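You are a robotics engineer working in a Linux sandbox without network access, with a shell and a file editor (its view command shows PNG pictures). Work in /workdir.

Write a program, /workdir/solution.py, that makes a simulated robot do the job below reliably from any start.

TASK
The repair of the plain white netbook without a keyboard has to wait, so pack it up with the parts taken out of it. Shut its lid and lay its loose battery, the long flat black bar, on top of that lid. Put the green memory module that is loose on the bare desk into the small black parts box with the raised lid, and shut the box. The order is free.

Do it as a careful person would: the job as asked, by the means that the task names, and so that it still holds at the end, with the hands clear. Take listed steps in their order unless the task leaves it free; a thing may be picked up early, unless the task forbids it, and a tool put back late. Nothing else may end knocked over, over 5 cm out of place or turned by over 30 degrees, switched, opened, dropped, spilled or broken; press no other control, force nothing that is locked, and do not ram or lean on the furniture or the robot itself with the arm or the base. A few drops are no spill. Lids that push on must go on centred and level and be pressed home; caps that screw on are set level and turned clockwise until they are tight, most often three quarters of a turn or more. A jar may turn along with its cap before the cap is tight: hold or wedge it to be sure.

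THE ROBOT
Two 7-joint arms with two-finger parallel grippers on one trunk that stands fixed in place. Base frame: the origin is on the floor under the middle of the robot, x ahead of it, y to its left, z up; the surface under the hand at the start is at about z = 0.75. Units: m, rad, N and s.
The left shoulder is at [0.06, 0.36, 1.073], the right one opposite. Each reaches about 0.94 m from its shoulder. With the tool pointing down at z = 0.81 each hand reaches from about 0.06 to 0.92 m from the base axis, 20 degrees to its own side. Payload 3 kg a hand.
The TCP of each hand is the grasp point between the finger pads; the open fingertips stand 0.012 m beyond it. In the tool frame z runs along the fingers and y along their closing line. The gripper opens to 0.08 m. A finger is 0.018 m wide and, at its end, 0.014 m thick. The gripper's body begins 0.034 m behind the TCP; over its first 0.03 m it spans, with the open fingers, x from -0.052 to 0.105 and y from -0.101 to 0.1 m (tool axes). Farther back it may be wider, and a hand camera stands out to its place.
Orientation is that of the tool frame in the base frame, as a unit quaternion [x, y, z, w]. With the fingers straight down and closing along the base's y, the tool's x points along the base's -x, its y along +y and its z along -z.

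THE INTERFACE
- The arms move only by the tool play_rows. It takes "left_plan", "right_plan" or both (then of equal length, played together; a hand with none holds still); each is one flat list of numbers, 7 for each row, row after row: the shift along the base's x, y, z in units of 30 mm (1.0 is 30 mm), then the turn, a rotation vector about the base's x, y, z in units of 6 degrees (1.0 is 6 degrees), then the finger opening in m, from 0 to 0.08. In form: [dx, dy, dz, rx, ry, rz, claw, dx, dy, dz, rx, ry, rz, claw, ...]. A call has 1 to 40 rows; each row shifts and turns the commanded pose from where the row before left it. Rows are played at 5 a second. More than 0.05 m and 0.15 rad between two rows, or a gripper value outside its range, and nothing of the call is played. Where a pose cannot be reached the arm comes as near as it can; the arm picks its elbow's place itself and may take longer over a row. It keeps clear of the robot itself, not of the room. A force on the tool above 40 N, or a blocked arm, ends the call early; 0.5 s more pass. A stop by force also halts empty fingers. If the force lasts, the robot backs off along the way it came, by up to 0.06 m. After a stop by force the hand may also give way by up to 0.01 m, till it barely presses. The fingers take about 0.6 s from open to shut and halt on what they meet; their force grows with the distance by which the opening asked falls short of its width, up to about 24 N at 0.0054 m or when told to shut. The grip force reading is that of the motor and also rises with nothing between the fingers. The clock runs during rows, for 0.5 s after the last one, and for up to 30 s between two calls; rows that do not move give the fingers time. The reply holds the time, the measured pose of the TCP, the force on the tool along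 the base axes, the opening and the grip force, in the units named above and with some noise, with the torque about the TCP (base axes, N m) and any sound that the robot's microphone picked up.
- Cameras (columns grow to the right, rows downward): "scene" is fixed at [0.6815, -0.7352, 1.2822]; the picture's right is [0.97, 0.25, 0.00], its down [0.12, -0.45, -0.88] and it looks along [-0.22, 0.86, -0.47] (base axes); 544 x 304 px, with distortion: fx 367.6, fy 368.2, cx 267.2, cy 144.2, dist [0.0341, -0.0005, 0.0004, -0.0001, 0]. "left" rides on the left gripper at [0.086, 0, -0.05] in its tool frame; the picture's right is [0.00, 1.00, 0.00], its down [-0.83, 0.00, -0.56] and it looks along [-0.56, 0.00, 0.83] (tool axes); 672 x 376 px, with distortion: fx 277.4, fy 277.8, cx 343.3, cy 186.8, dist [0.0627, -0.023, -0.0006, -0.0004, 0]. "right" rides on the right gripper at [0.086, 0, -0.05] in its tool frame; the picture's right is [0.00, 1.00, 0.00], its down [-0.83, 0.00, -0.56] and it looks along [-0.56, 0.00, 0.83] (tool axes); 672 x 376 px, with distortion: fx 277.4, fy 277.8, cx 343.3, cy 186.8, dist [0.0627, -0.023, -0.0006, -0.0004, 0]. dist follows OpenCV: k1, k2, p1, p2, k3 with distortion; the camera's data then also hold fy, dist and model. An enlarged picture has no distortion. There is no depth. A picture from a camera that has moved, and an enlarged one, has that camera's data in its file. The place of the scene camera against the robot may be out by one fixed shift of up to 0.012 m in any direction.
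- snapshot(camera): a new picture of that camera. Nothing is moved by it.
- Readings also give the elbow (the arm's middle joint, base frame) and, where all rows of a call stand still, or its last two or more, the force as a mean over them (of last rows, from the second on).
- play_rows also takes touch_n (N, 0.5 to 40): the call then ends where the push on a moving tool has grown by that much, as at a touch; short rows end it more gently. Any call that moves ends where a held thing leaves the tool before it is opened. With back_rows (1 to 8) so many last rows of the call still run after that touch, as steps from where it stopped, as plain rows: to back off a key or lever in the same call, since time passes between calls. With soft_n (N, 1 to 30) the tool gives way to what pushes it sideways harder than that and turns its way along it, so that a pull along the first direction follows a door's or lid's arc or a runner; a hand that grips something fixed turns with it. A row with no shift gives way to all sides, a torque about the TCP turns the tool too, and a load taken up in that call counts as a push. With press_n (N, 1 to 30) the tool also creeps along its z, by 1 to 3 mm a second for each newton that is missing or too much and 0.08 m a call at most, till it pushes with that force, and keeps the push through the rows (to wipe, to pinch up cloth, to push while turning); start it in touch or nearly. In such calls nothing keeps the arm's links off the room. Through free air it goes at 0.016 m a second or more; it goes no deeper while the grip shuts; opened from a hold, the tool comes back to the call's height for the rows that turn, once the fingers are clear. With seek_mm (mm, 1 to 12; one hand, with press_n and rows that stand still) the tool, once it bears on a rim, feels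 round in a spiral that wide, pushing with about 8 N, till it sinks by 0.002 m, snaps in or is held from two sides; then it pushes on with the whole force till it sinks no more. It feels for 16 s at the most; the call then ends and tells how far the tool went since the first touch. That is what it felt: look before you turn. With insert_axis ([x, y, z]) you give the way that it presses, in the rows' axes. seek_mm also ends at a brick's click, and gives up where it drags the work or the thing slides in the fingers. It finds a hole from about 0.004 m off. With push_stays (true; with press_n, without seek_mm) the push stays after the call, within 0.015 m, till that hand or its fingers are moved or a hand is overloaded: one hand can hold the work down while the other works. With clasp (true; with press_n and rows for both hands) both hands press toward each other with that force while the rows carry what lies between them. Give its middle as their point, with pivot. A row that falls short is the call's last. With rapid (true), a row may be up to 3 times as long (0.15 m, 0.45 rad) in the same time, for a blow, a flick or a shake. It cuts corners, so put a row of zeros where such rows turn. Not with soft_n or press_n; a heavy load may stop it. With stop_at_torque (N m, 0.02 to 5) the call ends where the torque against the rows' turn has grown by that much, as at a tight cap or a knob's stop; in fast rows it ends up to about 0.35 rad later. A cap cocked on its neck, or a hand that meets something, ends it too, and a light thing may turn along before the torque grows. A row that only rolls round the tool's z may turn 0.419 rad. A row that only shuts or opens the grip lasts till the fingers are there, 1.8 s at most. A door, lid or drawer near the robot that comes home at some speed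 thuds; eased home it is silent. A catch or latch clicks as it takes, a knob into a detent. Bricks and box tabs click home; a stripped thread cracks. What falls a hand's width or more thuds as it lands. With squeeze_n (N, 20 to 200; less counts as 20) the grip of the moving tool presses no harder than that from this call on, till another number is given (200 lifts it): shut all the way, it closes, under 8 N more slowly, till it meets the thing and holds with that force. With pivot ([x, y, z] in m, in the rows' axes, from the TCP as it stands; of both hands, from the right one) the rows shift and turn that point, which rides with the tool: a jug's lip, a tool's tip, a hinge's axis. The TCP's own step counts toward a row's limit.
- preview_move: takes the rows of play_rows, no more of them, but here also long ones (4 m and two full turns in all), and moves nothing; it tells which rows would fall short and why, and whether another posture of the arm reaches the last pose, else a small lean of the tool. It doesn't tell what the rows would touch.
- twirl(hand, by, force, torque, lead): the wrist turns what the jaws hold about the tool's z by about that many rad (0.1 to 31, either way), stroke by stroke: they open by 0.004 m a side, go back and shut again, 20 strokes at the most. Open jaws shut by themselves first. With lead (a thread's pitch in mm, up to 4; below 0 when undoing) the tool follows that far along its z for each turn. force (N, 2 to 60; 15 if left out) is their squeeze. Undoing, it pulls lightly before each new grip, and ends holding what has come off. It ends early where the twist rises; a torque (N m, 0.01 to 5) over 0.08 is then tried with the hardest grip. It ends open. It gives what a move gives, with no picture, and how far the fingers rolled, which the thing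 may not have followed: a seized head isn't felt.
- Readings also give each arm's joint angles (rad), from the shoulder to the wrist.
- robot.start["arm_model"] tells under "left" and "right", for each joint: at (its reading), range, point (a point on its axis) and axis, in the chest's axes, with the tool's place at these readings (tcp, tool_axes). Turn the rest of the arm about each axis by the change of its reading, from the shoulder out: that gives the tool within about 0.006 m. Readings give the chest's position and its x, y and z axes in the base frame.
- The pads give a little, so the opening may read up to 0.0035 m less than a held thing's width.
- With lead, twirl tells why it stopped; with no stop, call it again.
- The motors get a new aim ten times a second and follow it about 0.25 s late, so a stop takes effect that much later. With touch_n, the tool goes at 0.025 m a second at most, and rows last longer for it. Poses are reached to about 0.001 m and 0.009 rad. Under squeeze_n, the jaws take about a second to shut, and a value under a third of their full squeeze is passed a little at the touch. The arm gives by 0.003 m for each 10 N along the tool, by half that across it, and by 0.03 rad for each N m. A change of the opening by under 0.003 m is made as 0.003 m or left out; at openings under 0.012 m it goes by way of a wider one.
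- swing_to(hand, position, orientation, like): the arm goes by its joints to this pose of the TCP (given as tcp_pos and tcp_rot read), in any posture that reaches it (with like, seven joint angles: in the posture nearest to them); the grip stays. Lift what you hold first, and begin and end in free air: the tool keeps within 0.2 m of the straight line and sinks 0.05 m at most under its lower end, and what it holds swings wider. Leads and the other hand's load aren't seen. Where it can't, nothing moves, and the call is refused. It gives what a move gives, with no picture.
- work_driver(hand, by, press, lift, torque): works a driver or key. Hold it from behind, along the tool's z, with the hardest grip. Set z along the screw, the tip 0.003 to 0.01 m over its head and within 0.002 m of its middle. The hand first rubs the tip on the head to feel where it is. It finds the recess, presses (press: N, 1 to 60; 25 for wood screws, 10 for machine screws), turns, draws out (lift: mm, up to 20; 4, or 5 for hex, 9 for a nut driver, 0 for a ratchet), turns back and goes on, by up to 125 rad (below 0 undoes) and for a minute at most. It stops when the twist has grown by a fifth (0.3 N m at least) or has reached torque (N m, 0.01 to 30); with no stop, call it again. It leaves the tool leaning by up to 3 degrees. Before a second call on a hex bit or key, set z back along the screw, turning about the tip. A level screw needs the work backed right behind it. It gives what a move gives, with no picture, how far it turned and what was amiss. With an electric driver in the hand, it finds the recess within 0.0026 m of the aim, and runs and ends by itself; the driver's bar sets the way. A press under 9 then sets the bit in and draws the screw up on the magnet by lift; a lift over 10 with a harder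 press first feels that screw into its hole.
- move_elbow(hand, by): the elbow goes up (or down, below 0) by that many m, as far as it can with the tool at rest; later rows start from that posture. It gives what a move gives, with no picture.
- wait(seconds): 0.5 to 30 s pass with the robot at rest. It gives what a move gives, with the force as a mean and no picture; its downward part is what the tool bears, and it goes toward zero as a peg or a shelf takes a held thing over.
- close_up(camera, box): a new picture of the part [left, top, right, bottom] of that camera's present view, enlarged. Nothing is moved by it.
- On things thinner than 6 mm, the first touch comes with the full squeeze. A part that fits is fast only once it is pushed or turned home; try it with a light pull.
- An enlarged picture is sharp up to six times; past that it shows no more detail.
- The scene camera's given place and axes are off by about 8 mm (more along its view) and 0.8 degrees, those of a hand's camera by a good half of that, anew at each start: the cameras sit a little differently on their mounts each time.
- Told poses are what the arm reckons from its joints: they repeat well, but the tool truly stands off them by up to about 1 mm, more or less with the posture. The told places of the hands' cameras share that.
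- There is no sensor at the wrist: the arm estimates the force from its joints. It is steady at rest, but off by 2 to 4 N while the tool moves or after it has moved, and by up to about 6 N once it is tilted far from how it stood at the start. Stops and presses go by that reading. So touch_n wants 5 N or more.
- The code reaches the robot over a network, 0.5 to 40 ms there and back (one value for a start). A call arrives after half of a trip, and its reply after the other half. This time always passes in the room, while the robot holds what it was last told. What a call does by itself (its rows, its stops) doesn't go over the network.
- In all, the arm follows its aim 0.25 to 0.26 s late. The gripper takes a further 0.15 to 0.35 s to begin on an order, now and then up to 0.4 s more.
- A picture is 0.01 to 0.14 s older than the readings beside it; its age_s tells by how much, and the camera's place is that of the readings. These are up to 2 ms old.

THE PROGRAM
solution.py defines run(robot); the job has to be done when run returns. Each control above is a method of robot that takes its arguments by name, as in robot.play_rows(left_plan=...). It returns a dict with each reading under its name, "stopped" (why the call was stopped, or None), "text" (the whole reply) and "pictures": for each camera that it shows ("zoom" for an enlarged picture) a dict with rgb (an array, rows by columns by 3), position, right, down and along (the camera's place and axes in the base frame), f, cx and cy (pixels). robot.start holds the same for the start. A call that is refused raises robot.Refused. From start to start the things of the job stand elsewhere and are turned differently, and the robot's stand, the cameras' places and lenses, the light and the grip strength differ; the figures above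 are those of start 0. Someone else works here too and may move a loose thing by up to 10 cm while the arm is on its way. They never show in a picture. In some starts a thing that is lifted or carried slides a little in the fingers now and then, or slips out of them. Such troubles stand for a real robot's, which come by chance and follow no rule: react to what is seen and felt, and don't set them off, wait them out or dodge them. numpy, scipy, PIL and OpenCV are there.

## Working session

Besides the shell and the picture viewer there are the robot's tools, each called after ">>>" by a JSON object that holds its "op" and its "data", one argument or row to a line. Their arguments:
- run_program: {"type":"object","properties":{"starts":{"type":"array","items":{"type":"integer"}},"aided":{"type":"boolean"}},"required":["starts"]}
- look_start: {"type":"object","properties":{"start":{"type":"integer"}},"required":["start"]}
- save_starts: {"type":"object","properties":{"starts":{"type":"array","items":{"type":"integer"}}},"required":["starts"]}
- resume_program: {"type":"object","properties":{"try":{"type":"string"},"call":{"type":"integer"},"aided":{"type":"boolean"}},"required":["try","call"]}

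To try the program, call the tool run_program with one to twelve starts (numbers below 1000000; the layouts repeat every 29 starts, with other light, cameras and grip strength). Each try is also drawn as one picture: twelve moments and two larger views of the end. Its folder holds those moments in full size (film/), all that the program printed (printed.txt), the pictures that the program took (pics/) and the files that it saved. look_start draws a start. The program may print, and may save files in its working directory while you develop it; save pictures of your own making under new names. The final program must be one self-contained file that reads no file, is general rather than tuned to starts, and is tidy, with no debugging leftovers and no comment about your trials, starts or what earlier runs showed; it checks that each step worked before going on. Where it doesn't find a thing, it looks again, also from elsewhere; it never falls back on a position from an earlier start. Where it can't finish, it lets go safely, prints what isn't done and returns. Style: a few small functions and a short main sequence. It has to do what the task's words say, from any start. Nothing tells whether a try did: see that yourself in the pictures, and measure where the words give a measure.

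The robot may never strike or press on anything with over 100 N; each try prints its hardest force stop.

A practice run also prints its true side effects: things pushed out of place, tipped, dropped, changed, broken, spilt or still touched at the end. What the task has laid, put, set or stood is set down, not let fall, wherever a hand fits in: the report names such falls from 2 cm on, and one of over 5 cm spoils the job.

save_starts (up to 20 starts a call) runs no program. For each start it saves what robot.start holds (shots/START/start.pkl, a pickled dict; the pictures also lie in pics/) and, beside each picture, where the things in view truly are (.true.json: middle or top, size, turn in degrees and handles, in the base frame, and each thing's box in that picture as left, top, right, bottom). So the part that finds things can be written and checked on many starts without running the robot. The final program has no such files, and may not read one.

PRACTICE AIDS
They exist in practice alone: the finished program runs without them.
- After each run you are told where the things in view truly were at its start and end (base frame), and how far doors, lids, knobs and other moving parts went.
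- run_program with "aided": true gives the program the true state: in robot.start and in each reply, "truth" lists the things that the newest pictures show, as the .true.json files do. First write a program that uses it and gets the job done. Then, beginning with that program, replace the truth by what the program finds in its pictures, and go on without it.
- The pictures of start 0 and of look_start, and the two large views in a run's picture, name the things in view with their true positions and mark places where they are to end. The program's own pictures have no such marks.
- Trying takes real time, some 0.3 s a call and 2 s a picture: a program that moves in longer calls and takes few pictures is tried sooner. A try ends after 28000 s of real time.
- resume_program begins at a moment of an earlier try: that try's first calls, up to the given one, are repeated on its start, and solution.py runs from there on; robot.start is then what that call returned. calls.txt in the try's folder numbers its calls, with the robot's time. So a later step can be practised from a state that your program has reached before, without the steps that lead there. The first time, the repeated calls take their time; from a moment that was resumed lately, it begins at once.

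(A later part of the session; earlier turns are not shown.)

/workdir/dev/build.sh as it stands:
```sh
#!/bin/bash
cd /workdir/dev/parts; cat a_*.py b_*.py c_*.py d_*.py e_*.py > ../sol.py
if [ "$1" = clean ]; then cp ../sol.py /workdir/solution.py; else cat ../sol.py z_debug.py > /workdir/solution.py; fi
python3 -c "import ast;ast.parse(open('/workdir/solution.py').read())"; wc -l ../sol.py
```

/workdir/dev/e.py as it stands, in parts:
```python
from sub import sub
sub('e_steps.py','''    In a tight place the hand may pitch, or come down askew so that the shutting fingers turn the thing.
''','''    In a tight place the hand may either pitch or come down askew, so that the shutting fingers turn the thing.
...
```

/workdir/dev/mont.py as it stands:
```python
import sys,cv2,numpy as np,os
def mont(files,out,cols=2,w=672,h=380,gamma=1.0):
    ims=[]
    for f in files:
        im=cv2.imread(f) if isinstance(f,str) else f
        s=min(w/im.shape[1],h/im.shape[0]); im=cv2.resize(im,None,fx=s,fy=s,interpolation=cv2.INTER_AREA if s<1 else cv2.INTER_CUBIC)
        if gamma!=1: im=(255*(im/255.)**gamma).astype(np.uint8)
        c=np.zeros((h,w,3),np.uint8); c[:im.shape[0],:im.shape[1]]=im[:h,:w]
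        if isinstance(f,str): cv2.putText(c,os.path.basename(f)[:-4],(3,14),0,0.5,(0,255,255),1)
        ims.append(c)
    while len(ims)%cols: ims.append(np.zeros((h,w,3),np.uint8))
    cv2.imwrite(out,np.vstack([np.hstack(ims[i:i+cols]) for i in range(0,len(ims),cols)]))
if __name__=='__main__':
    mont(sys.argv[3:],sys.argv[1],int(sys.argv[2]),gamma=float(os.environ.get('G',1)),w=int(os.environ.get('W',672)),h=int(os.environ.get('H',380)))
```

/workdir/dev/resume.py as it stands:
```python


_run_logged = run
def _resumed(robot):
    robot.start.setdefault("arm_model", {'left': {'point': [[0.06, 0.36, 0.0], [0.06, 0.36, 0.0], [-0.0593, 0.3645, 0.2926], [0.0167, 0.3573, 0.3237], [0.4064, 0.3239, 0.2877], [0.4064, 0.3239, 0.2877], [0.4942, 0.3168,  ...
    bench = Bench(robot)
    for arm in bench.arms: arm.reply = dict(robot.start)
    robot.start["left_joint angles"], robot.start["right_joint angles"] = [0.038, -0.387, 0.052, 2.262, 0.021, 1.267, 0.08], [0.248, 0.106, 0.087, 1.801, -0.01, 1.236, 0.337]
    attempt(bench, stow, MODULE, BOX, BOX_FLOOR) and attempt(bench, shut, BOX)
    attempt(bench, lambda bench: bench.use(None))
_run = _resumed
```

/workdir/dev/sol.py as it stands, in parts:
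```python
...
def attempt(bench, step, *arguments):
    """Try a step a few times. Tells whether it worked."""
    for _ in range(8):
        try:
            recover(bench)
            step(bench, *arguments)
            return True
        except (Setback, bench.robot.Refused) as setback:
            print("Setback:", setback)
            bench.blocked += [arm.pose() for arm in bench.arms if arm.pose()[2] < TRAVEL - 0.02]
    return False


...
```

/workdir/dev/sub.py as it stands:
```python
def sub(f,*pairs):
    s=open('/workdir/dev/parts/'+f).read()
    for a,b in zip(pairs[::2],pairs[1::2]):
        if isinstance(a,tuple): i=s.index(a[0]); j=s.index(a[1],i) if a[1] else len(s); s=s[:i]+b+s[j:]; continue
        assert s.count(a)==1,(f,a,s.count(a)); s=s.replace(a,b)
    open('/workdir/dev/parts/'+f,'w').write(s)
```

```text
truly, at the end (base frame, m): plain netbook lid middle [0.318, 0.2, 0.783], turned to -0.0 degrees (shut 0.0, open 115.0); netbook battery middle [0.317, 0.201, 0.797], turned 98.0 degrees; plain netbook middle [0.318, 0.2, 0.761], turned -62.0 degrees; memory module middle [0.848, -0.065, 0.761], turned 84.0 degrees; parts box middle [0.836, -0.064, 0.767], turned 164.0 degrees; parts box lid middle [0.835, -0.063, 0.785], turned to -0.0 degrees (shut 0.0, open 105.0); toothbrush middle [0.392, -0.533, 0.756], turned 21.0 degrees; dusting brush middle [0.368, -0.481, 0.756], turned 23.0 degrees; long flat screwdriver middle [0.434, -0.566, 0.763], turned 30.0 degrees; charging plug middle [0.586, -0.46, 0.756], turned 8.0 degrees; screw tin middle [0.393, -0.285, 0.764], turned -90.0 degrees; volume dial middle [0.678, 0.322, 0.869], turned to 60.0 degrees (shut 0.0, open 240.0); precision screwdriver middle [0.58, -0.334, 0.761], turned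 -90.0 degrees; spare netbook keyboard middle [0.335, -0.78, 0.752], turned -86.0 degrees; power supply switch middle [0.721, -0.396, 0.837], turned to -12.0 degrees (shut -12.0, open 12.0)
truly, parts that move: plain netbook lid turns from 0 (shut) to 115 (open) degrees: 134.3 at the start, -0 to 134.3 on the way, -0 at the end; parts box lid turns from 0 (shut) to 105 (open) degrees: 104.4 at the start, -0 to 105 on the way, -0 at the end; tuning dial turns from 0 (shut) to 240 (open) degrees: 60 at the start, 60 to 60 on the way, 60 at the end; disc lid turns from 0 (shut) to 80 (open) degrees: -0 at the start, -0 to -0 on the way, -0 at the end; volume dial turns from 0 (shut) to 240 (open) degrees: 60 at the start, 60 to 60 on the way, 60 at the end; play button slides from 0 (shut) to 2 (open) mm: -0 at the start, -0 to -0 on the way, -0 at the end; mode switch slides from 0 (shut) to 18 (open) mm: 0 at the start, 0 to 0 on the way, 0 at the end; carrying handle turns from 0 (shut) to 90 (open) degrees: -0 at the start, -0 to -0 on the way, -0 at the end

start 686: the program ran to its end; ended at 444 s after 135 calls; force stops 0; side effects: none; picture: runs/044_start686/film.png
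truly, at the start (base frame, m): plain netbook lid middle [0.448, 0.272, 0.843], turned to 134.3 degrees (shut 0.0, open 115.0); netbook battery middle [0.55, -0.225, 0.759], turned 0.0 degrees; plain netbook middle [0.32, 0.202, 0.761], turned -61.0 degrees; memory module middle [0.34, -0.15, 0.752], turned -90.0 degrees; parts box middle [0.825, -0.045, 0.768], turned 21.0 degrees; parts box lid middle [0.796, 0.02, 0.837], turned to 105.0 degrees (shut 0.0, open 105.0); volume dial middle [0.678, 0.322, 0.869], turned to 60.0 degrees (shut 0.0, open 240.0); disc lid middle [0.689, 0.232, 0.865], turned to -0.0 degrees (shut 0.0, open 80.0); mode switch middle [0.705, 0.329, 0.866], slid to 0.0 (shut 0.0, open 0.018); tuning dial middle [0.678, 0.142, 0.869], turned to 60.0 degrees (shut 0.0, open 240.0); play button middle [0.706, 0.144, 0.863], slid to -0.0 (shut 0.0, open 0.002); carrying handle middle [0.754, 0.232, 0.85], turned to -0.0 degrees (shut 0.0, open 90.0); cd radio middle [0.682, 0.232, 0.806], turned -90.0 degrees; plain netbook top cover middle [0.315, 0.199, 0.765], turned -61.0 degrees; power supply switch middle [0.721, -0.397, 0.837], turned to -12.0 degrees (shut -12.0, open 12.0); screw tin middle [0.393, -0.286, 0.764], turned -90.0 degrees
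truly, at the end (base frame, m): plain netbook lid middle [0.318, 0.201, 0.783], turned to -0.0 degrees (shut 0.0, open 115.0); netbook battery middle [0.319, 0.202, 0.797], turned 98.0 degrees; plain netbook middle [0.319, 0.201, 0.761], turned -61.0 degrees; memory module middle [0.833, -0.047, 0.764], turned -69.0 degrees; parts box middle [0.825, -0.048, 0.768], turned 21.0 degrees; parts box lid middle [0.825, -0.049, 0.786], turned to -0.0 degrees (shut 0.0, open 105.0); toothbrush middle [0.392, -0.533, 0.756], turned 21.0 degrees; dusting brush middle [0.368, -0.481, 0.756], turned 23.0 degrees; long flat screwdriver middle [0.434, -0.566, 0.763], turned 30.0 degrees; charging plug middle [0.586, -0.46, 0.756], turned 8.0 degrees; screw tin middle [0.393, -0.286, 0.764], turned -90.0 degrees; precision screwdriver middle [0.58, -0.334, 0.761], turned -90.0 degrees; spare netbook keyboard middle [0.335, -0.78, 0.752], turned -86.0 degrees; power supply switch middle [0.721, -0.397, 0.837], turned to -12.0 degrees (shut -12.0, open 12.0)
truly, parts that move: plain netbook lid turns from 0 (shut) to 115 (open) degrees: 134.3 at the start, -0 to 134.3 on the way, -0 at the end; parts box lid turns from 0 (shut) to 105 (open) degrees: 105 at the start, -0 to 105 on the way, -0 at the end; volume dial turns from 0 (shut) to 240 (open) degrees: 60 at the start, 60 to 60 on the way, 60 at the end; disc lid turns from 0 (shut) to 80 (open) degrees: -0 at the start, -0 to -0 on the way, -0 at the end; mode switch slides from 0 (shut) to 18 (open) mm: 0 at the start, 0 to 0 on the way, 0 at the end; tuning dial turns from 0 (shut) to 240 (open) degrees: 60 at the start, 60 to 60 on the way, 60 at the end; play button slides from 0 (shut) to 2 (open) mm: -0 at the start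, -0 to -0 on the way, -0 at the end; carrying handle turns from 0 (shut) to 90 (open) degrees: -0 at the start, -0 to -0 on the way, -0 at the end

start 687: the program ran to its end; ended at 1231 s after 391 calls; force stops 0; side effects: none; picture: runs/044_start687/film.png
truly, at the start (base frame, m): plain netbook lid middle [0.498, 0.322, 0.843], turned to 134.3 degrees (shut 0.0, open 115.0); netbook battery middle [0.6, -0.175, 0.759], turned 0.0 degrees; plain netbook middle [0.37, 0.252, 0.761], turned -61.0 degrees; memory module middle [0.39, -0.1, 0.752], turned -90.0 degrees; parts box middle [0.795, 0.04, 0.765], turned -170.0 degrees; parts box lid middle [0.807, -0.025, 0.835], turned to 100.0 degrees (shut 0.0, open 105.0); volume dial middle [0.728, 0.372, 0.869], turned to 60.0 degrees (shut 0.0, open 240.0); disc lid middle [0.739, 0.282, 0.865], turned to -0.0 degrees (shut 0.0, open 80.0); tuning dial middle [0.728, 0.192, 0.869], turned to 60.0 degrees (shut 0.0, open 240.0); mode switch middle [0.755, 0.379, 0.866], slid to 0.0 (shut 0.0, open 0.018); play button middle [0.756, 0.194, 0.863], slid to -0.0 (shut 0.0, open 0.002); plain netbook power button middle [0.478, 0.189, 0.776], slid to -0.0 (shut 0.0, open 0.001); cd radio middle [0.732, 0.282, 0.806], turned -90.0 degrees; carrying handle middle [0.804, 0.282, 0.85], turned to -0.0 degrees (shut 0.0, open 90.0); screw tin middle [0.443, -0.236, 0.764], turned -90.0 degrees; rubber pad middle [0.455, -0.264, 0.753], turned -5.0 degrees
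truly, at the end (base frame, m): plain netbook lid middle [0.368, 0.251, 0.783], turned to -0.0 degrees (shut 0.0, open 115.0); netbook battery middle [0.368, 0.248, 0.797], turned -41.0 degrees; plain netbook middle [0.368, 0.25, 0.761], turned -62.0 degrees; memory module middle [0.8, 0.042, 0.759], turned -83.0 degrees; parts box middle [0.795, 0.039, 0.765], turned -170.0 degrees; parts box lid middle [0.795, 0.04, 0.783], turned to -0.0 degrees (shut 0.0, open 105.0); toothbrush middle [0.442, -0.483, 0.756], turned 21.0 degrees; dusting brush middle [0.418, -0.431, 0.756], turned 23.0 degrees; long flat screwdriver middle [0.484, -0.516, 0.763], turned 30.0 degrees; spare netbook keyboard middle [0.385, -0.73, 0.752], turned -86.0 degrees; plain netbook top cover middle [0.364, 0.248, 0.765], turned -62.0 degrees; charging plug middle [0.636, -0.41, 0.756], turned 8.0 degrees; volume dial middle [0.728, 0.372, 0.869], turned to 60.0 degrees (shut 0.0, open 240.0); carton flap middle [0.631, -0.793, 0.848], turned to -0.0 degrees (shut 0.0, open 120.0); screw tin middle [0.443, -0.236, 0.764], turned -90.0 degrees
truly, parts that move: plain netbook lid turns from 0 (shut) to 115 (open) degrees: 134.3 at the start, -0 to 134.3 on the way, -0 at the end; parts box lid turns from 0 (shut) to 105 (open) degrees: 100 at the start, -0 to 100 on the way, -0 at the end; volume dial turns from 0 (shut) to 240 (open) degrees: 60 at the start, 60 to 60 on the way, 60 at the end; disc lid turns from 0 (shut) to 80 (open) degrees: -0 at the start, -0 to -0 on the way, -0 at the end; tuning dial turns from 0 (shut) to 240 (open) degrees: 60 at the start, 60 to 60 on the way, 60 at the end; mode switch slides from 0 (shut) to 18 (open) mm: 0 at the start, 0 to 0 on the way, 0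 at the end; play button slides from 0 (shut) to 2 (open) mm: -0 at the start, -0 to -0 on the way, -0 at the end; plain netbook power button slides from 0 (shut) to 1 (open) mm: -0 at the start, -0 to -0 on the way, -0 at the end
Setback: the left hand lost what it held
Setback: the left hand lost what it held
Setback: the memory module is not in the fingers
Setback: the memory module is not in the fingers
Setback: the memory module is not in its place yet
Setback: the memory module is not in the fingers

start 688: the program ran to its end; ended at 521 s after 159 calls; force stops 0; side effects: none; picture: runs/044_start688/film.png
truly, at the start (base frame, m): plain netbook lid middle [0.548, 0.272, 0.843], turned to 134.3 degrees (shut 0.0, open 115.0); netbook battery middle [0.65, -0.225, 0.759], turned 0.0 degrees; plain netbook middle [0.42, 0.202, 0.761], turned -61.0 degrees; memory module middle [0.44, -0.15, 0.752], turned -90.0 degrees; parts box middle [0.845, -0.001, 0.765], turned -11.0 degrees; parts box lid middle [0.857, 0.064, 0.835], turned to 100.0 degrees (shut 0.0, open 105.0); screw tin middle [0.493, -0.286, 0.764], turned -90.0 degrees; stickered netbook right touchpad button middle [0.509, -0.069, 0.775], slid to -0.0 (shut 0.0, open 0.001); volume dial middle [0.778, 0.322, 0.869], turned to 60.0 degrees (shut 0.0, open 240.0); rubber pad middle [0.505, -0.314, 0.753], turned -5.0 degrees; stickered netbook lid middle [0.598, -0.032, 0.782], turned to -0.0 degrees (shut 0.0, open 115.0); stickered netbook left touchpad button middle [0.502, -0.029, 0.775], slid to -0.0 (shut 0.0, open 0.001); disc lid middle [0.789, 0.232, 0.865], turned to -0.0 degrees (shut 0.0, open 80.0); mode switch middle [0.805, 0.329, 0.866], slid to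 0.0 (shut 0.0, open 0.018); stickered netbook top cover middle [0.593, -0.033, 0.765], turned -80.0 degrees; stickered netbook middle [0.605, -0.031, 0.762], turned -80.0 degrees
truly, at the end (base frame, m): plain netbook lid middle [0.418, 0.201, 0.783], turned to -0.0 degrees (shut 0.0, open 115.0); netbook battery middle [0.418, 0.203, 0.797], turned 119.0 degrees; plain netbook middle [0.419, 0.201, 0.761], turned -62.0 degrees; memory module middle [0.845, -0.003, 0.759], turned -108.0 degrees; parts box middle [0.838, -0.001, 0.765], turned -10.0 degrees; parts box lid middle [0.838, -0.001, 0.783], turned to -0.0 degrees (shut 0.0, open 105.0); toothbrush middle [0.492, -0.533, 0.756], turned 21.0 degrees; dusting brush middle [0.468, -0.481, 0.756], turned 23.0 degrees; long flat screwdriver middle [0.534, -0.566, 0.763], turned 30.0 degrees; screw tin middle [0.493, -0.286, 0.764], turned -90.0 degrees; spare netbook keyboard middle [0.435, -0.78, 0.752], turned -86.0 degrees
truly, parts that move: plain netbook lid turns from 0 (shut) to 115 (open) degrees: 134.3 at the start, -0 to 134.3 on the way, -0 at the end; parts box lid turns from 0 (shut) to 105 (open) degrees: 100 at the start, -0 to 100.3 on the way, -0 at the end; stickered netbook right touchpad button slides from 0 (shut) to 1 (open) mm: -0 at the start, -0 to -0 on the way, -0 at the end; volume dial turns from 0 (shut) to 240 (open) degrees: 60 at the start, 60 to 60 on the way, 60 at the end; stickered netbook lid turns from 0 (shut) to 115 (open) degrees: -0 at the start, -0 to -0 on the way, -0 at the end; stickered netbook left touchpad button slides from 0 (shut) to 1 (open) mm: -0 at the start, -0 to -0 on the way, -0 at the end; disc lid turns from 0 (shut) to 80 (open) degrees: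 -0 at the start, -0 to -0 on the way, -0 at the end; mode switch slides from 0 (shut) to 18 (open) mm: 0 at the start, 0 to 0 on the way, 0 at the end
Setback: a finger came down on something near the battery

start 689: the program ran to its end; ended at 452 s after 137 calls; force stops 0; side effects: none; picture: runs/044_start689/film.png
truly, at the start (base frame, m): plain netbook lid middle [0.548, 0.272, 0.843], turned to 134.3 degrees (shut 0.0, open 115.0); netbook battery middle [0.65, -0.225, 0.759], turned 0.0 degrees; plain netbook middle [0.42, 0.202, 0.761], turned -61.0 degrees; memory module middle [0.44, -0.15, 0.752], turned -90.0 degrees; parts box middle [0.835, -0.056, 0.765], turned -10.0 degrees; parts box lid middle [0.846, 0.009, 0.835], turned to 100.0 degrees (shut 0.0, open 105.0); stickered netbook lid middle [0.598, -0.032, 0.782], turned to -0.0 degrees (shut 0.0, open 115.0); stickered netbook top cover middle [0.593, -0.033, 0.765], turned -80.0 degrees; screw tin middle [0.493, -0.285, 0.764], turned -90.0 degrees; stickered netbook middle [0.605, -0.031, 0.762], turned -80.0 degrees; rubber pad middle [0.505, -0.314, 0.753], turned -5.0 degrees; plain netbook top cover middle [0.415, 0.199, 0.765], turned -61.0 degrees; precision screwdriver middle [0.68, -0.334, 0.761], turned -90.0 degrees; plain netbook power button middle [0.528, 0.14, 0.776], slid to -0.0 (shut 0.0, open 0.001); volume dial middle [0.778, 0.322, 0.869], turned to 60.0 degrees (shut 0.0, open 240.0); wire loop middle [0.788, -0.158, 0.752], turned -90.0 degrees
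truly, at the end (base frame, m): plain netbook lid middle [0.417, 0.2, 0.783], turned to -0.0 degrees (shut 0.0, open 115.0); netbook battery middle [0.415, 0.199, 0.797], turned 98.0 degrees; plain netbook middle [0.417, 0.2, 0.761], turned -62.0 degrees; memory module middle [0.84, -0.056, 0.759], turned -103.0 degrees; parts box middle [0.83, -0.055, 0.765], turned -9.0 degrees; parts box lid middle [0.83, -0.055, 0.783], turned to -0.0 degrees (shut 0.0, open 105.0); toothbrush middle [0.492, -0.533, 0.756], turned 21.0 degrees; dusting brush middle [0.468, -0.481, 0.756], turned 23.0 degrees; long flat screwdriver middle [0.534, -0.566, 0.763], turned 30.0 degrees; screw tin middle [0.493, -0.285, 0.764], turned -90.0 degrees; spare netbook keyboard middle [0.435, -0.78, 0.752], turned -86.0 degrees
truly, parts that move: plain netbook lid turns from 0 (shut) to 115 (open) degrees: 134.3 at the start, -0 to 134.3 on the way, -0 at the end; parts box lid turns from 0 (shut) to 105 (open) degrees: 100 at the start, -0 to 100.1 on the way, -0 at the end; stickered netbook lid turns from 0 (shut) to 115 (open) degrees: -0 at the start, -0 to -0 on the way, -0 at the end; plain netbook power button slides from 0 (shut) to 1 (open) mm: -0 at the start, -0 to -0 on the way, -0 at the end; volume dial turns from 0 (shut) to 240 (open) degrees: 60 at the start, 60 to 60 on the way, 60 at the end; disc lid turns from 0 (shut) to 80 (open) degrees: -0 at the start, -0 to -0 on the way, -0 at the end; plain netbook left touchpad button slides from 0 (shut) to 1 (open) mm: -0 at the start, -0 to -0 on the way, -0 at the end; plain netbook right touchpad button slides from 0 (shut) to 1 (open) mm: -0 at the start, -0 to -0 on the way, -0 at the end

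start 698: the program ran to its end; ended at 449 s after 135 calls; force stops 0; side effects: none; picture: runs/044_start698/film.png
truly, at the start (base frame, m): plain netbook lid middle [0.448, 0.272, 0.843], turned to 134.3 degrees (shut 0.0, open 115.0); netbook battery middle [0.55, -0.225, 0.759], turned 0.0 degrees; plain netbook middle [0.32, 0.202, 0.761], turned -61.0 degrees; memory module middle [0.34, -0.15, 0.752], turned -90.0 degrees; parts box middle [0.803, -0.074, 0.768], turned 138.0 degrees; parts box lid middle [0.752, -0.129, 0.832], turned to 104.5 degrees (shut 0.0, open 105.0); volume dial middle [0.678, 0.322, 0.869], turned to 60.0 degrees (shut 0.0, open 240.0); disc lid middle [0.689, 0.232, 0.865], turned to -0.0 degrees (shut 0.0, open 80.0); tuning dial middle [0.678, 0.142, 0.869], turned to 60.0 degrees (shut 0.0, open 240.0); mode switch middle [0.705, 0.329, 0.866], slid to 0.0 (shut 0.0, open 0.018); plain netbook power button middle [0.428, 0.139, 0.776], slid to -0.0 (shut 0.0, open 0.001); play button middle [0.706, 0.144, 0.863], slid to -0.0 (shut 0.0, open 0.002); plain netbook top cover middle [0.315, 0.199, 0.765], turned -61.0 degrees; cd radio middle [0.682, 0.232, 0.806], turned -90.0 degrees; carrying handle middle [0.754, 0.232, 0.85], turned to -0.0 degrees (shut 0.0, open 90.0); touchpad connector strip middle [0.374, 0.434, 0.75], turned -38.0 degrees
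truly, at the end (base frame, m): plain netbook lid middle [0.319, 0.201, 0.783], turned to -0.0 degrees (shut 0.0, open 115.0); netbook battery middle [0.295, 0.22, 0.796], turned -41.0 degrees; plain netbook middle [0.319, 0.201, 0.761], turned -61.0 degrees; memory module middle [0.801, -0.072, 0.762], turned 30.0 degrees; parts box middle [0.802, -0.072, 0.768], turned 137.0 degrees; parts box lid middle [0.802, -0.071, 0.786], turned to -0.0 degrees (shut 0.0, open 105.0); toothbrush middle [0.392, -0.533, 0.756], turned 21.0 degrees; dusting brush middle [0.368, -0.481, 0.756], turned 23.0 degrees; long flat screwdriver middle [0.434, -0.566, 0.763], turned 30.0 degrees; charging plug middle [0.586, -0.46, 0.756], turned 8.0 degrees; screw tin middle [0.393, -0.286, 0.764], turned -90.0 degrees; volume dial middle [0.678, 0.322, 0.869], turned to 60.0 degrees (shut 0.0, open 240.0); precision screwdriver middle [0.58, -0.334, 0.761], turned -90.0 degrees; voltage dial middle [0.723, -0.472, 0.842], turned to 0.0 degrees (shut 0.0, open 240.0); spare netbook keyboard middle [0.335, -0.78, 0.752], turned -86.0 degrees; power supply switch middle [0.721, -0.397, 0.837], turned to -12.0 degrees (shut -12.0, open 12.0)
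truly, parts that move: plain netbook lid turns from 0 (shut) to 115 (open) degrees: 134.3 at the start, -0 to 134.3 on the way, -0 at the end; parts box lid turns from 0 (shut) to 105 (open) degrees: 104.5 at the start, -0 to 104.9 on the way, -0 at the end; volume dial turns from 0 (shut) to 240 (open) degrees: 60 at the start, 60 to 60 on the way, 60 at the end; disc lid turns from 0 (shut) to 80 (open) degrees: -0 at the start, -0 to -0 on the way, -0 at the end; tuning dial turns from 0 (shut) to 240 (open) degrees: 60 at the start, 60 to 60 on the way, 60 at the end; mode switch slides from 0 (shut) to 18 (open) mm: 0 at the start, 0 to 0 on the way, 0 at the end; plain netbook power button slides from 0 (shut) to 1 (open) mm: -0 at the start, -0 to -0 on the way, -0 at the end; play button slides from 0 (shut) to 2 (open) mm: -0 at the start, -0 to -0 on the way, -0 at the end
```

```bash
cd /workdir; md5sum solution.py dev/sol.py; ls runs | tail -14 | tr '\n' ' '; echo; ls runs/044_start687/pics | grep png | tr '\n' ' '; echo; ls runs/044_start698/pics | grep png | tr '\n' ' '
```

```text
ad7669947b6fe8f000e538b5b24cc7bf  solution.py
ad7669947b6fe8f000e538b5b24cc7bf  dev/sol.py
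043_start677 043_start678 044_start679 044_start680 044_start681 044_start682 044_start683 044_start684 044_start685 044_start686 044_start687 044_start688 044_start689 044_start698 
000_left.png 000_right.png 000_scene.png 005_left.png 007_left.png 010_left.png 015_right.png 018_right.png 020_right.png 025_left.png 028_left.png 030_left.png 049_left.png 052_left.png 054_left.png 059_right.png 062_right.png 064_right.png 087_left.png 090_left.png 092_left.png 095_left.png 097_left.png 099_left.png 104_right.png 106_right.png 109_right.png 112_right.png 114_right.png 116_right.png 131_left.png 134_left.png 136_left.png 140_right.png 143_right.png 145_right.png 150_left.png 152_left.png 154_left.png 159_right.png 161_right.png 163_right.png 179_left.png 181_left.png 183_left.png 188_right.png 190_right.png 192_right.png 197_left.png 199_left.png 201_left.png 205_right.png 207_right.png 210_right.png 225_left.png 227_left.png 230_left.png 234_right.png 236_right.png 238_right.png 243_left.png 245_left.png 247_left.png 251_right.png 253_right.png 255_right.png 271_left.png 273_left.png 275_left.png 279_right.png 281_right.png 283_right.png 288_left.png 290_left.png 292_left.png 296_right.png 298_right.png 300_right.png 321_left.png 323_left.png 325_left.png 329_right.png 331_right.png 333_right.png 337_left.png 340_left.png 342_left.png 346_right.png 348_right.png 350_right.png 365_left.png 367_left.png 369_left.png 374_right.png 376_right.png 378_right.png 382_left.png 384_left.png 386_left.png 390_right.png 392_right.png 394_right.png 414_left.png 416_left.png 418_left.png 423_right.png 425_right.png 427_right.png 
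000_left.png 000_right.png 000_scene.png 005_left.png 007_left.png 010_left.png 015_right.png 018_right.png 020_right.png 025_left.png 028_left.png 030_left.png 050_left.png 052_left.png 055_left.png 060_right.png 063_right.png 065_right.png 088_left.png 091_left.png 093_left.png 096_left.png 098_left.png 100_left.png 105_right.png 107_right.png 110_right.png 113_right.png 115_right.png 117_right.png 139_left.png 142_left.png 144_left.png 148_right.png 151_right.png 153_right.png 
```

View /workdir/runs/044_start687/film.png

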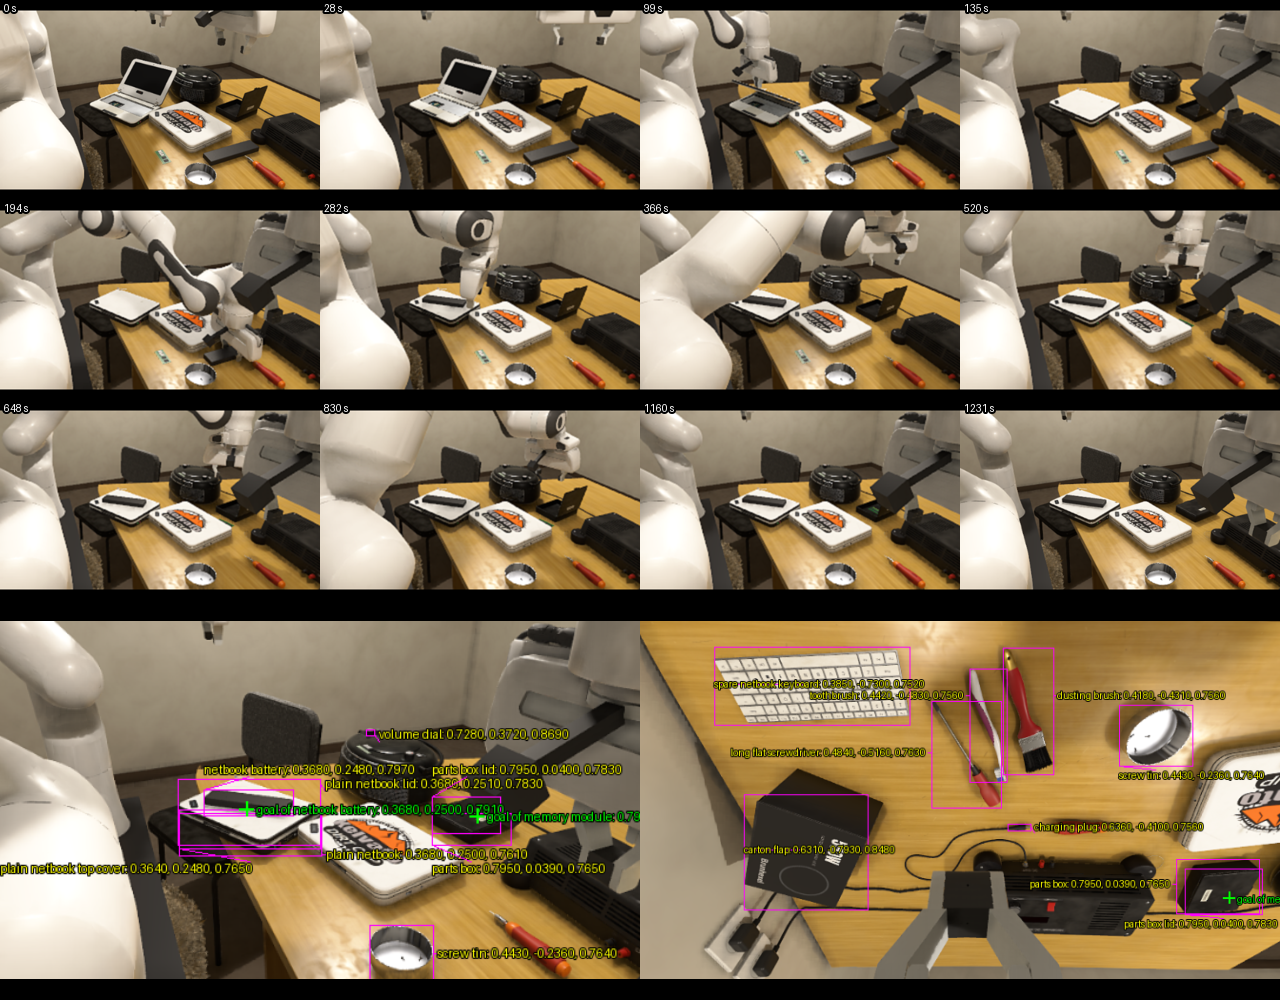

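View /workdir/runs/044_start698/film.png

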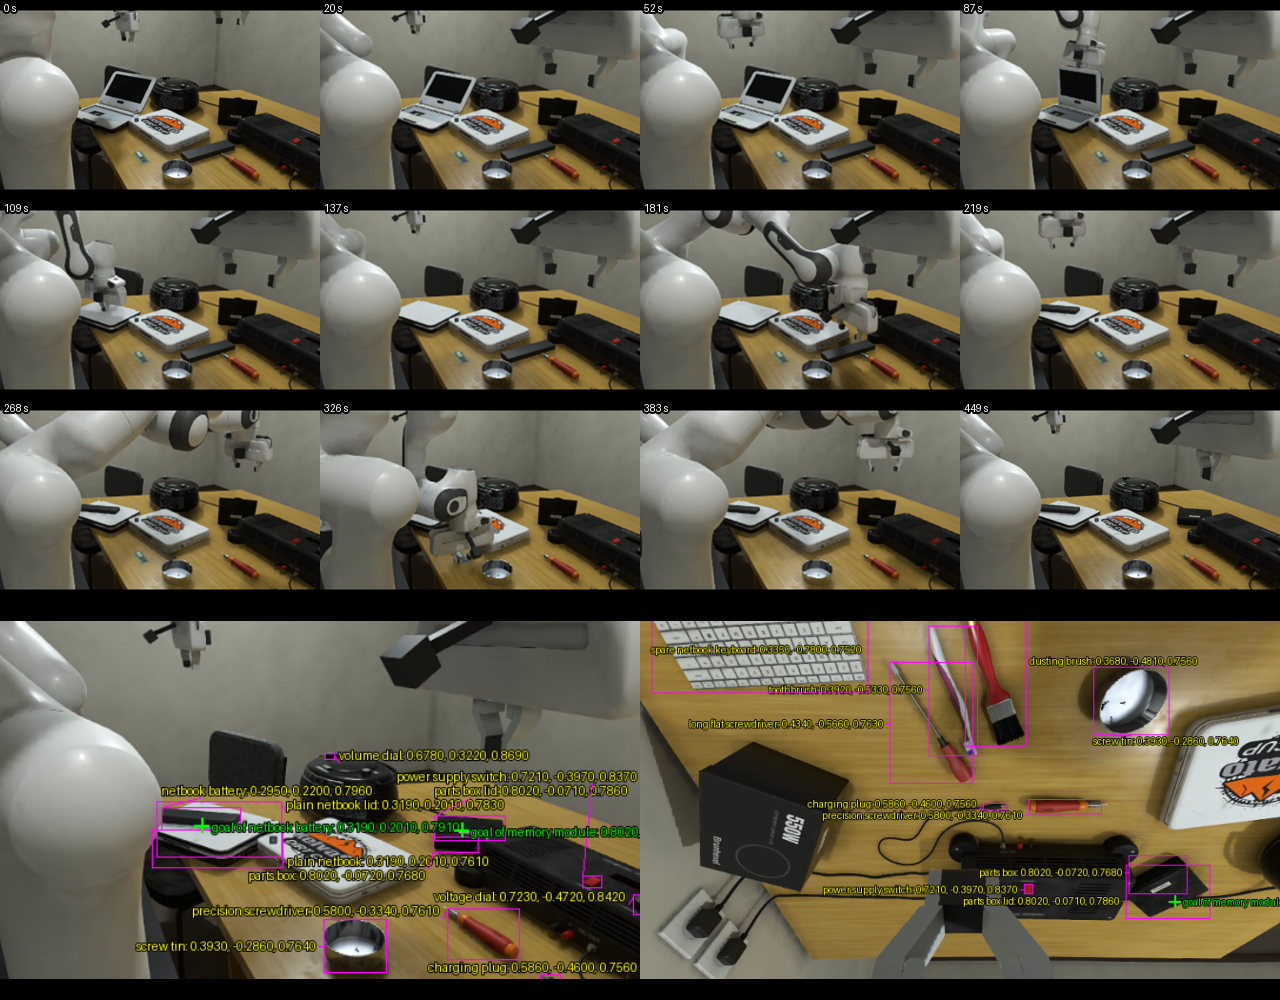

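```bash
cd /workdir/runs/044_start687/pics; G=0.8 W=448 H=252 python3 /workdir/dev/mont.py /tmp/a.png 3 150_left.png 197_left.png 243_left.png 288_left.png 337_left.png 382_left.png 414_left.png ../../044_start698/pics/088_left.png ../../044_start698/pics/091_left.png
```

```text
(no output)
```

View /tmp/a.png

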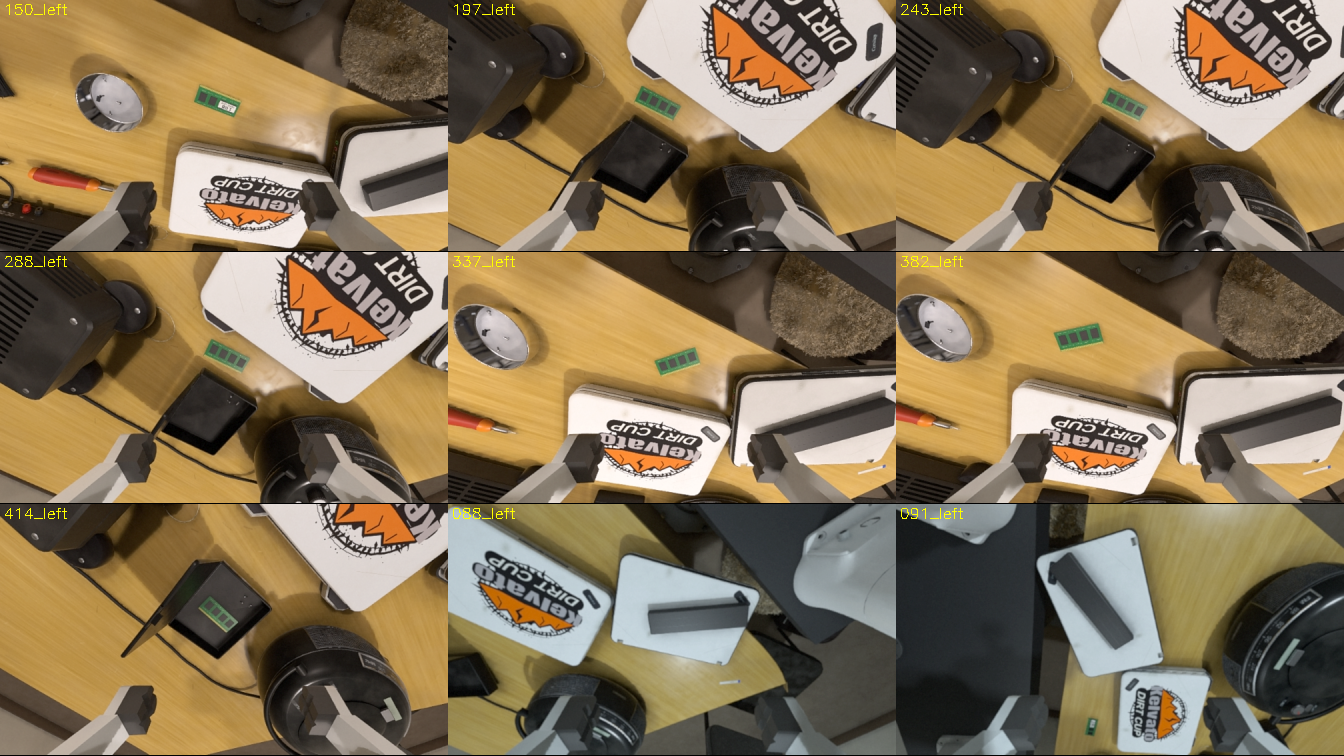

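```bash
cd /workdir/runs/044_start687; awk '{print $1,$2,$4}' calls.txt | sed -n 92,215p | tr '\n' ';'; cd /workdir/dev; cp sol.py clean_044.py; cat lg.sh
```

```text
92 290.5 snapshot;93 310.0 play_rows;94 311.5 swing_to;95 315.4 play_rows;96 321.4 play_rows;97 324.4 play_rows;98 327.6 play_rows;99 329.2 play_rows;100 330.1 play_rows;101 334.3 play_rows;102 335.6 play_rows;103 337.7 play_rows;104 342.2 play_rows;105 342.3 snapshot;106 346.5 play_rows;107 346.5 snapshot;108 350.7 play_rows;109 350.7 snapshot;110 356.5 play_rows;111 357.8 swing_to;112 362.1 play_rows;113 362.2 snapshot;114 366.1 play_rows;115 366.2 snapshot;116 370.6 play_rows;117 370.6 snapshot;118 380.6 play_rows;119 382.5 swing_to;120 386.6 play_rows;121 386.6 snapshot;122 390.8 play_rows;123 390.8 snapshot;124 395.0 play_rows;125 395.0 snapshot;126 401.6 play_rows;127 407.7 swing_to;128 410.9 play_rows;129 410.9 snapshot;130 415.1 play_rows;131 415.1 snapshot;132 419.3 play_rows;133 419.4 snapshot;134 442.0 play_rows;135 443.6 swing_to;136 447.5 play_rows;137 453.3 play_rows;138 456.3 play_rows;139 459.5 play_rows;140 460.9 play_rows;141 461.9 play_rows;142 466.0 play_rows;143 467.3 play_rows;144 469.9 play_rows;145 471.7 play_rows;146 476.4 play_rows;147 476.4 snapshot;148 480.6 play_rows;149 480.6 snapshot;150 484.8 play_rows;151 484.9 snapshot;152 490.6 play_rows;153 492.0 swing_to;154 496.2 play_rows;155 496.2 snapshot;156 500.2 play_rows;157 500.2 snapshot;158 504.6 play_rows;159 504.7 snapshot;160 514.3 play_rows;161 516.2 swing_to;162 520.3 play_rows;163 520.3 snapshot;164 524.5 play_rows;165 524.5 snapshot;166 528.7 play_rows;167 528.7 snapshot;168 534.7 play_rows;169 537.0 swing_to;170 541.0 play_rows;171 541.1 snapshot;172 545.2 play_rows;173 545.3 snapshot;174 549.5 play_rows;175 549.5 snapshot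;176 568.3 play_rows;177 574.1 play_rows;178 577.1 play_rows;179 579.9 play_rows;180 582.1 play_rows;181 583.0 play_rows;182 589.3 play_rows;183 591.7 play_rows;184 593.4 play_rows;185 595.6 play_rows;186 599.5 play_rows;187 600.5 swing_to;188 604.5 play_rows;189 604.5 snapshot;190 608.7 play_rows;191 608.7 snapshot;192 612.9 play_rows;193 613.0 snapshot;194 618.7 play_rows;195 620.5 swing_to;196 624.7 play_rows;197 624.7 snapshot;198 628.7 play_rows;199 628.8 snapshot;200 633.1 play_rows;201 633.1 snapshot;202 642.3 play_rows;203 644.2 swing_to;204 648.5 play_rows;205 648.5 snapshot;206 652.7 play_rows;207 652.7 snapshot;208 656.9 play_rows;209 657.0 snapshot;210 662.9 play_rows;211 665.1 swing_to;212 669.2 play_rows;213 669.2 snapshot;214 673.4 play_rows;215 673.4 snapshot;#!/bin/bash
grep -v " view \|plan_grip\|plan_drop\|plan_shut" /workdir/runs/*_start$1/log.txt | grep -v "} at .* None  $" | sed 's/stopped in row \([0-9]*\) ([a-z]* hand): the force on the tool.\{0,25\}/TOUCH\1/; s/{.touch_n.: \([0-9]*\)}/tn\1/; s/  */ /g; s/memory //; s/parts //' | cut -c1-${2:-170}
```

```bash
cd /workdir/dev; ./build.sh; cat resume.py >> ../solution.py
```

```text
733 ../sol.py
```

>>> {"op": "resume_program", "data": {
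  "try": "044_start687",
  "call": 145
}}

```text
start 687: the program ran to its end; ended at 996 s after 168 calls; force stops 0; side effects: none; picture: runs/045_start687/film.png
truly, at the start (base frame, m): plain netbook lid middle [0.498, 0.322, 0.843], turned to 134.3 degrees (shut 0.0, open 115.0); netbook battery middle [0.6, -0.175, 0.759], turned 0.0 degrees; plain netbook middle [0.37, 0.252, 0.761], turned -61.0 degrees; memory module middle [0.39, -0.1, 0.752], turned -90.0 degrees; parts box middle [0.795, 0.04, 0.765], turned -170.0 degrees; parts box lid middle [0.807, -0.025, 0.835], turned to 100.0 degrees (shut 0.0, open 105.0); volume dial middle [0.728, 0.372, 0.869], turned to 60.0 degrees (shut 0.0, open 240.0); disc lid middle [0.739, 0.282, 0.865], turned to -0.0 degrees (shut 0.0, open 80.0); tuning dial middle [0.728, 0.192, 0.869], turned to 60.0 degrees (shut 0.0, open 240.0); mode switch middle [0.755, 0.379, 0.866], slid to 0.0 (shut 0.0, open 0.018); play button middle [0.756, 0.194, 0.863], slid to -0.0 (shut 0.0, open 0.002); plain netbook power button middle [0.478, 0.189, 0.776], slid to -0.0 (shut 0.0, open 0.001); cd radio middle [0.732, 0.282, 0.806], turned -90.0 degrees; carrying handle middle [0.804, 0.282, 0.85], turned to -0.0 degrees (shut 0.0, open 90.0); screw tin middle [0.443, -0.236, 0.764], turned -90.0 degrees; rubber pad middle [0.455, -0.264, 0.753], turned -5.0 degrees
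truly, at the end (base frame, m): plain netbook lid middle [0.368, 0.251, 0.783], turned to -0.0 degrees (shut 0.0, open 115.0); netbook battery middle [0.368, 0.248, 0.797], turned -41.0 degrees; plain netbook middle [0.368, 0.25, 0.761], turned -62.0 degrees; memory module middle [0.797, 0.036, 0.759], turned -89.0 degrees; parts box middle [0.795, 0.04, 0.765], turned -170.0 degrees; parts box lid middle [0.795, 0.04, 0.783], turned to -0.0 degrees (shut 0.0, open 105.0); toothbrush middle [0.442, -0.483, 0.756], turned 21.0 degrees; dusting brush middle [0.418, -0.431, 0.756], turned 23.0 degrees; long flat screwdriver middle [0.484, -0.516, 0.763], turned 30.0 degrees; spare netbook keyboard middle [0.385, -0.73, 0.752], turned -86.0 degrees; plain netbook top cover middle [0.364, 0.248, 0.765], turned -62.0 degrees; charging plug middle [0.636, -0.41, 0.756], turned 8.0 degrees; volume dial middle [0.728, 0.372, 0.869], turned to 60.0 degrees (shut 0.0, open 240.0); carton flap middle [0.631, -0.793, 0.848], turned to -0.0 degrees (shut 0.0, open 120.0); screw tin middle [0.443, -0.236, 0.764], turned -90.0 degrees
truly, parts that move: plain netbook lid turns from 0 (shut) to 115 (open) degrees: 134.3 at the start, -0 to 134.3 on the way, -0 at the end; parts box lid turns from 0 (shut) to 105 (open) degrees: 100 at the start, -0 to 100 on the way, -0 at the end; volume dial turns from 0 (shut) to 240 (open) degrees: 60 at the start, 60 to 60 on the way, 60 at the end; disc lid turns from 0 (shut) to 80 (open) degrees: -0 at the start, -0 to -0 on the way, -0 at the end; tuning dial turns from 0 (shut) to 240 (open) degrees: 60 at the start, 60 to 60 on the way, 60 at the end; mode switch slides from 0 (shut) to 18 (open) mm: 0 at the start, 0 to 0 on the way,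 0 at the end; play button slides from 0 (shut) to 2 (open) mm: -0 at the start, -0 to -0 on the way, -0 at the end; plain netbook power button slides from 0 (shut) to 1 (open) mm: -0 at the start, -0 to -0 on the way, -0 at the end
Setback: the memory module is not in its place yet
Setback: the memory module is not in the fingers
```

```bash
cd /workdir/dev; ./build.sh clean; ./lg.sh 687 200; grep "plan_grip" ../runs/045_start687/log.txt | head -18 | cut -c1-150
```

```text
733 ../sol.py
 208 find box 6 views r 0.48 -> 98 [ 0.794 0.037 0.748 3.31 -0.012 0.001 1.721]
 235 find box 6 views r 0.13 -> 255 [ 0.794 0.039 0.747 3.318 -0.006 -0.001 1.736]
 237 find module 6 views r 0.48 -> 28 [ 0.7 -0.013 0.746 1.881 -0.005 0.003 0. ]
 264 find module 6 views r 0.13 -> 113 [ 0.7 -0.01 0.735 1.879 -0.002 -0.002 -0. ]
 274 clearing [ 0.38 -0.1 0.75] [0.16 0.16 0. ]
 275 chosen left cost 6.00 offset -0.009 opening 0.078 pitch 0.30 skew -1.57 to [ 0.379 -0.101 0.771 -2.361 0.027 0.021]
 291 play left t 632.3 tn6 at [ 0.687 -0.014 0.765 -2.835 0.287 0.089] F [0.2, -0.3, 0.8] open 0.0794 TOUCH14
 292 play left t 634.0 tn10 at [ 0.687 -0.014 0.765 -2.835 0.287 0.089] F [0.0, -0.7, 0.5] open 0.0797 TOUCH6
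 305 play left t 651.4 tn6 at [ 0.38 -0.1 0.764 -2.362 0.026 0.015] F [1.0, 0.2, 1.6] open 0.0675 TOUCH19
 306 play left t 652.9 tn10 at [ 0.38 -0.101 0.764 -2.362 0.029 0.025] F [1.3, -0.8, 0.9] open 0.0675 TOUCH5
 331 find box 6 views r 0.13 -> 260 [ 0.794 0.039 0.748 3.315 -0.007 -0. 1.737]
 344 find module 3 views r 0.13 -> 65 [ 0.386 -0.092 0.731 2.34 -0.002 -0. 0. ]
 344 PRINT Setback: the module is not in its place yet
 347 find box 6 views r 0.13 -> 253 [ 0.794 0.039 0.748 3.315 -0.007 0.008 1.726]
 349 find module 3 views r 0.13 -> 65 [ 0.386 -0.092 0.731 2.34 -0.003 0.001 -0. ]
 359 chosen left cost 0.09 offset 0.019 opening 0.054 pitch 0.00 skew 0.00 to [ 0.798 0.057 0.779 -1.525 0.139 0.157]
 374 play left t 750.7 tn6 at [ 0.374 -0.078 0.765 -0.801 0.004 0.009] F [0.6, 0.1, 1.4] open 0.0543 TOUCH12
 375 play left t 752.5 tn10 at [ 0.373 -0.078 0.765 -0.797 0.008 0.003] F [0.5, -0.8, 2.5] open 0.0543 TOUCH6
 380 PRINT Setback: the module is not in the fingers
 403 find box 6 views r 0.13 -> 242 [ 0.794 0.039 0.748 3.317 -0.006 0.002 1.731]
 429 find module 6 views r 0.13 -> 123 [ 0.383 -0.022 0.736 2.314 -0.005 -0.005 0. ]
 440 chosen left cost 0.09 offset 0.019 opening 0.054 pitch 0.00 skew 0.00 to [ 0.797 0.057 0.779 -1.533 0.131 0.151]
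 454 play left t 879.4 tn6 at [ 0.37 -0.007 0.762 -0.825 0.003 -0.003] F [0.6, 0.4, 1.2] open 0.0537 TOUCH13
 455 play left t 881.0 tn10 at [ 0.37 -0.007 0.762 -0.825 0.002 -0.001] F [0.3, -0.6, 1.8] open 0.0537 TOUCH5
 466 play left t 895.6 tn6 at [ 0.796 0.056 0.785 -1.54 0.135 0.168] F [1.2, -3.3, 0.7] open 0.0297 TOUCH10
 469 play left t 898.0 tn10 at [ 0.796 0.054 0.782 -1.544 0.132 0.167] F [1.4, -5.0, 3.4] open 0.0297 TOUCH9
 495 find box 6 views r 0.13 -> 255 [ 0.794 0.039 0.747 3.318 -0.004 0.002 1.736]
 498 find module 6 views r 0.13 -> 90 [ 0.795 0.036 0.755 1.582 -0.002 -0.004 -0. ]
 502 find box 6 views r 0.13 -> 253 [ 0.794 0.039 0.747 3.318 -0.005 0.002 1.736]
 539 play right t 985.7 tn12 at [0.756 0.032 0.798 1.769 0.084 0.058] F [0.7, 0.2, 3.6] open 0.0 TOUCH18
 542 play right t 988.4 tn16 at [0.757 0.032 0.798 1.769 0.084 0.058] F [1.3, 0.1, 4.4] open 0.0 TOUCH11
 545 end
  264 plan_grip left 0.0 0.03 68.37 [ 0.695 -0.008  0.764  5.021  0.091 -0.286] 0.047
  264 plan_grip left -0.01 0.03 74.36 [ 0.693 -0.     0.763  1.879  0.045 -0.143] 0.047
  264 plan_grip left 0.01 0.03 62.24 [ 0.696  0.003  0.764  5.021  0.091 -0.286] 0.04
  264 plan_grip left -0.019 0.03 70.58 [ 0.69   0.009  0.763  1.879  0.045 -0.143] 0.047
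  264 plan_grip left 0.019 0.03 57.56 [ 0.693  0.012  0.764  5.021  0.091 -0.286] 0.04
  264 plan_grip right 0.0 0.03 68.78 [ 0.695 -0.008  0.764  5.021  0.091 -0.286] 0.047
  264 plan_grip right -0.01 0.03 65.16 [ 0.693 -0.     0.763  1.879  0.045 -0.143] 0.047
  264 plan_grip right 0.01 0.03 62.68 [ 0.696  0.003  0.764  5.021  0.091 -0.286] 0.04
  264 plan_grip right -0.019 0.03 60.94 [ 0.69   0.009  0.763  1.879  0.045 -0.143] 0.047
  264 plan_grip right 0.019 0.03 58.04 [ 0.693  0.012  0.764  5.021  0.091 -0.286] 0.04
  274 plan_grip left 0.0 0.068 6.34 [ 0.697 -0.011  0.764  3.45   0.286  0.091] 0.078
  274 plan_grip left -0.01 0.068 6.0 [ 0.687 -0.014  0.764  3.45   0.286  0.091] 0.078
  274 plan_grip left 0.01 0.068 6.51 [ 0.689 -0.014  0.763  6.591  0.143  0.045] 0.078
  274 plan_grip right 0.0 0.068 6.36 [ 0.697 -0.011  0.764  3.45   0.286  0.091] 0.078
  274 plan_grip right -0.01 0.068 6.03 [ 0.687 -0.014  0.764  3.45   0.286  0.091] 0.078
  274 plan_grip right 0.01 0.068 6.51 [ 0.689 -0.014  0.763  6.591  0.143  0.045] 0.078
  349 plan_grip left 0.0 0.03 -0.49 [ 0.386 -0.092  0.762  5.482  0.    -0.   ] 0.054
  349 plan_grip left -0.01 0.03 -0.2 [ 0.393 -0.099  0.762  5.482  0.    -0.   ] 0.054
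```

```bash
cd /workdir/dev; python3 - <<'E'
from sub import sub
sub('e_steps.py','''    """Try a step a few times. Tells whether it worked."""
    for _ in range(8):''','''    """Try a step until it works, a dozen times at most. Tells whether it did."""
    for _ in range(12):''')
E
./build.sh clean; cp sol.py clean_046.py; cd ..; awk 'length>120' solution.py | wc -l; grep -nE "open\(|pickle|truth" solution.py; md5sum solution.py
```

```text
733 ../sol.py
0
e750682d8e2cfd1aa8263d6673ca78b4  solution.py
```

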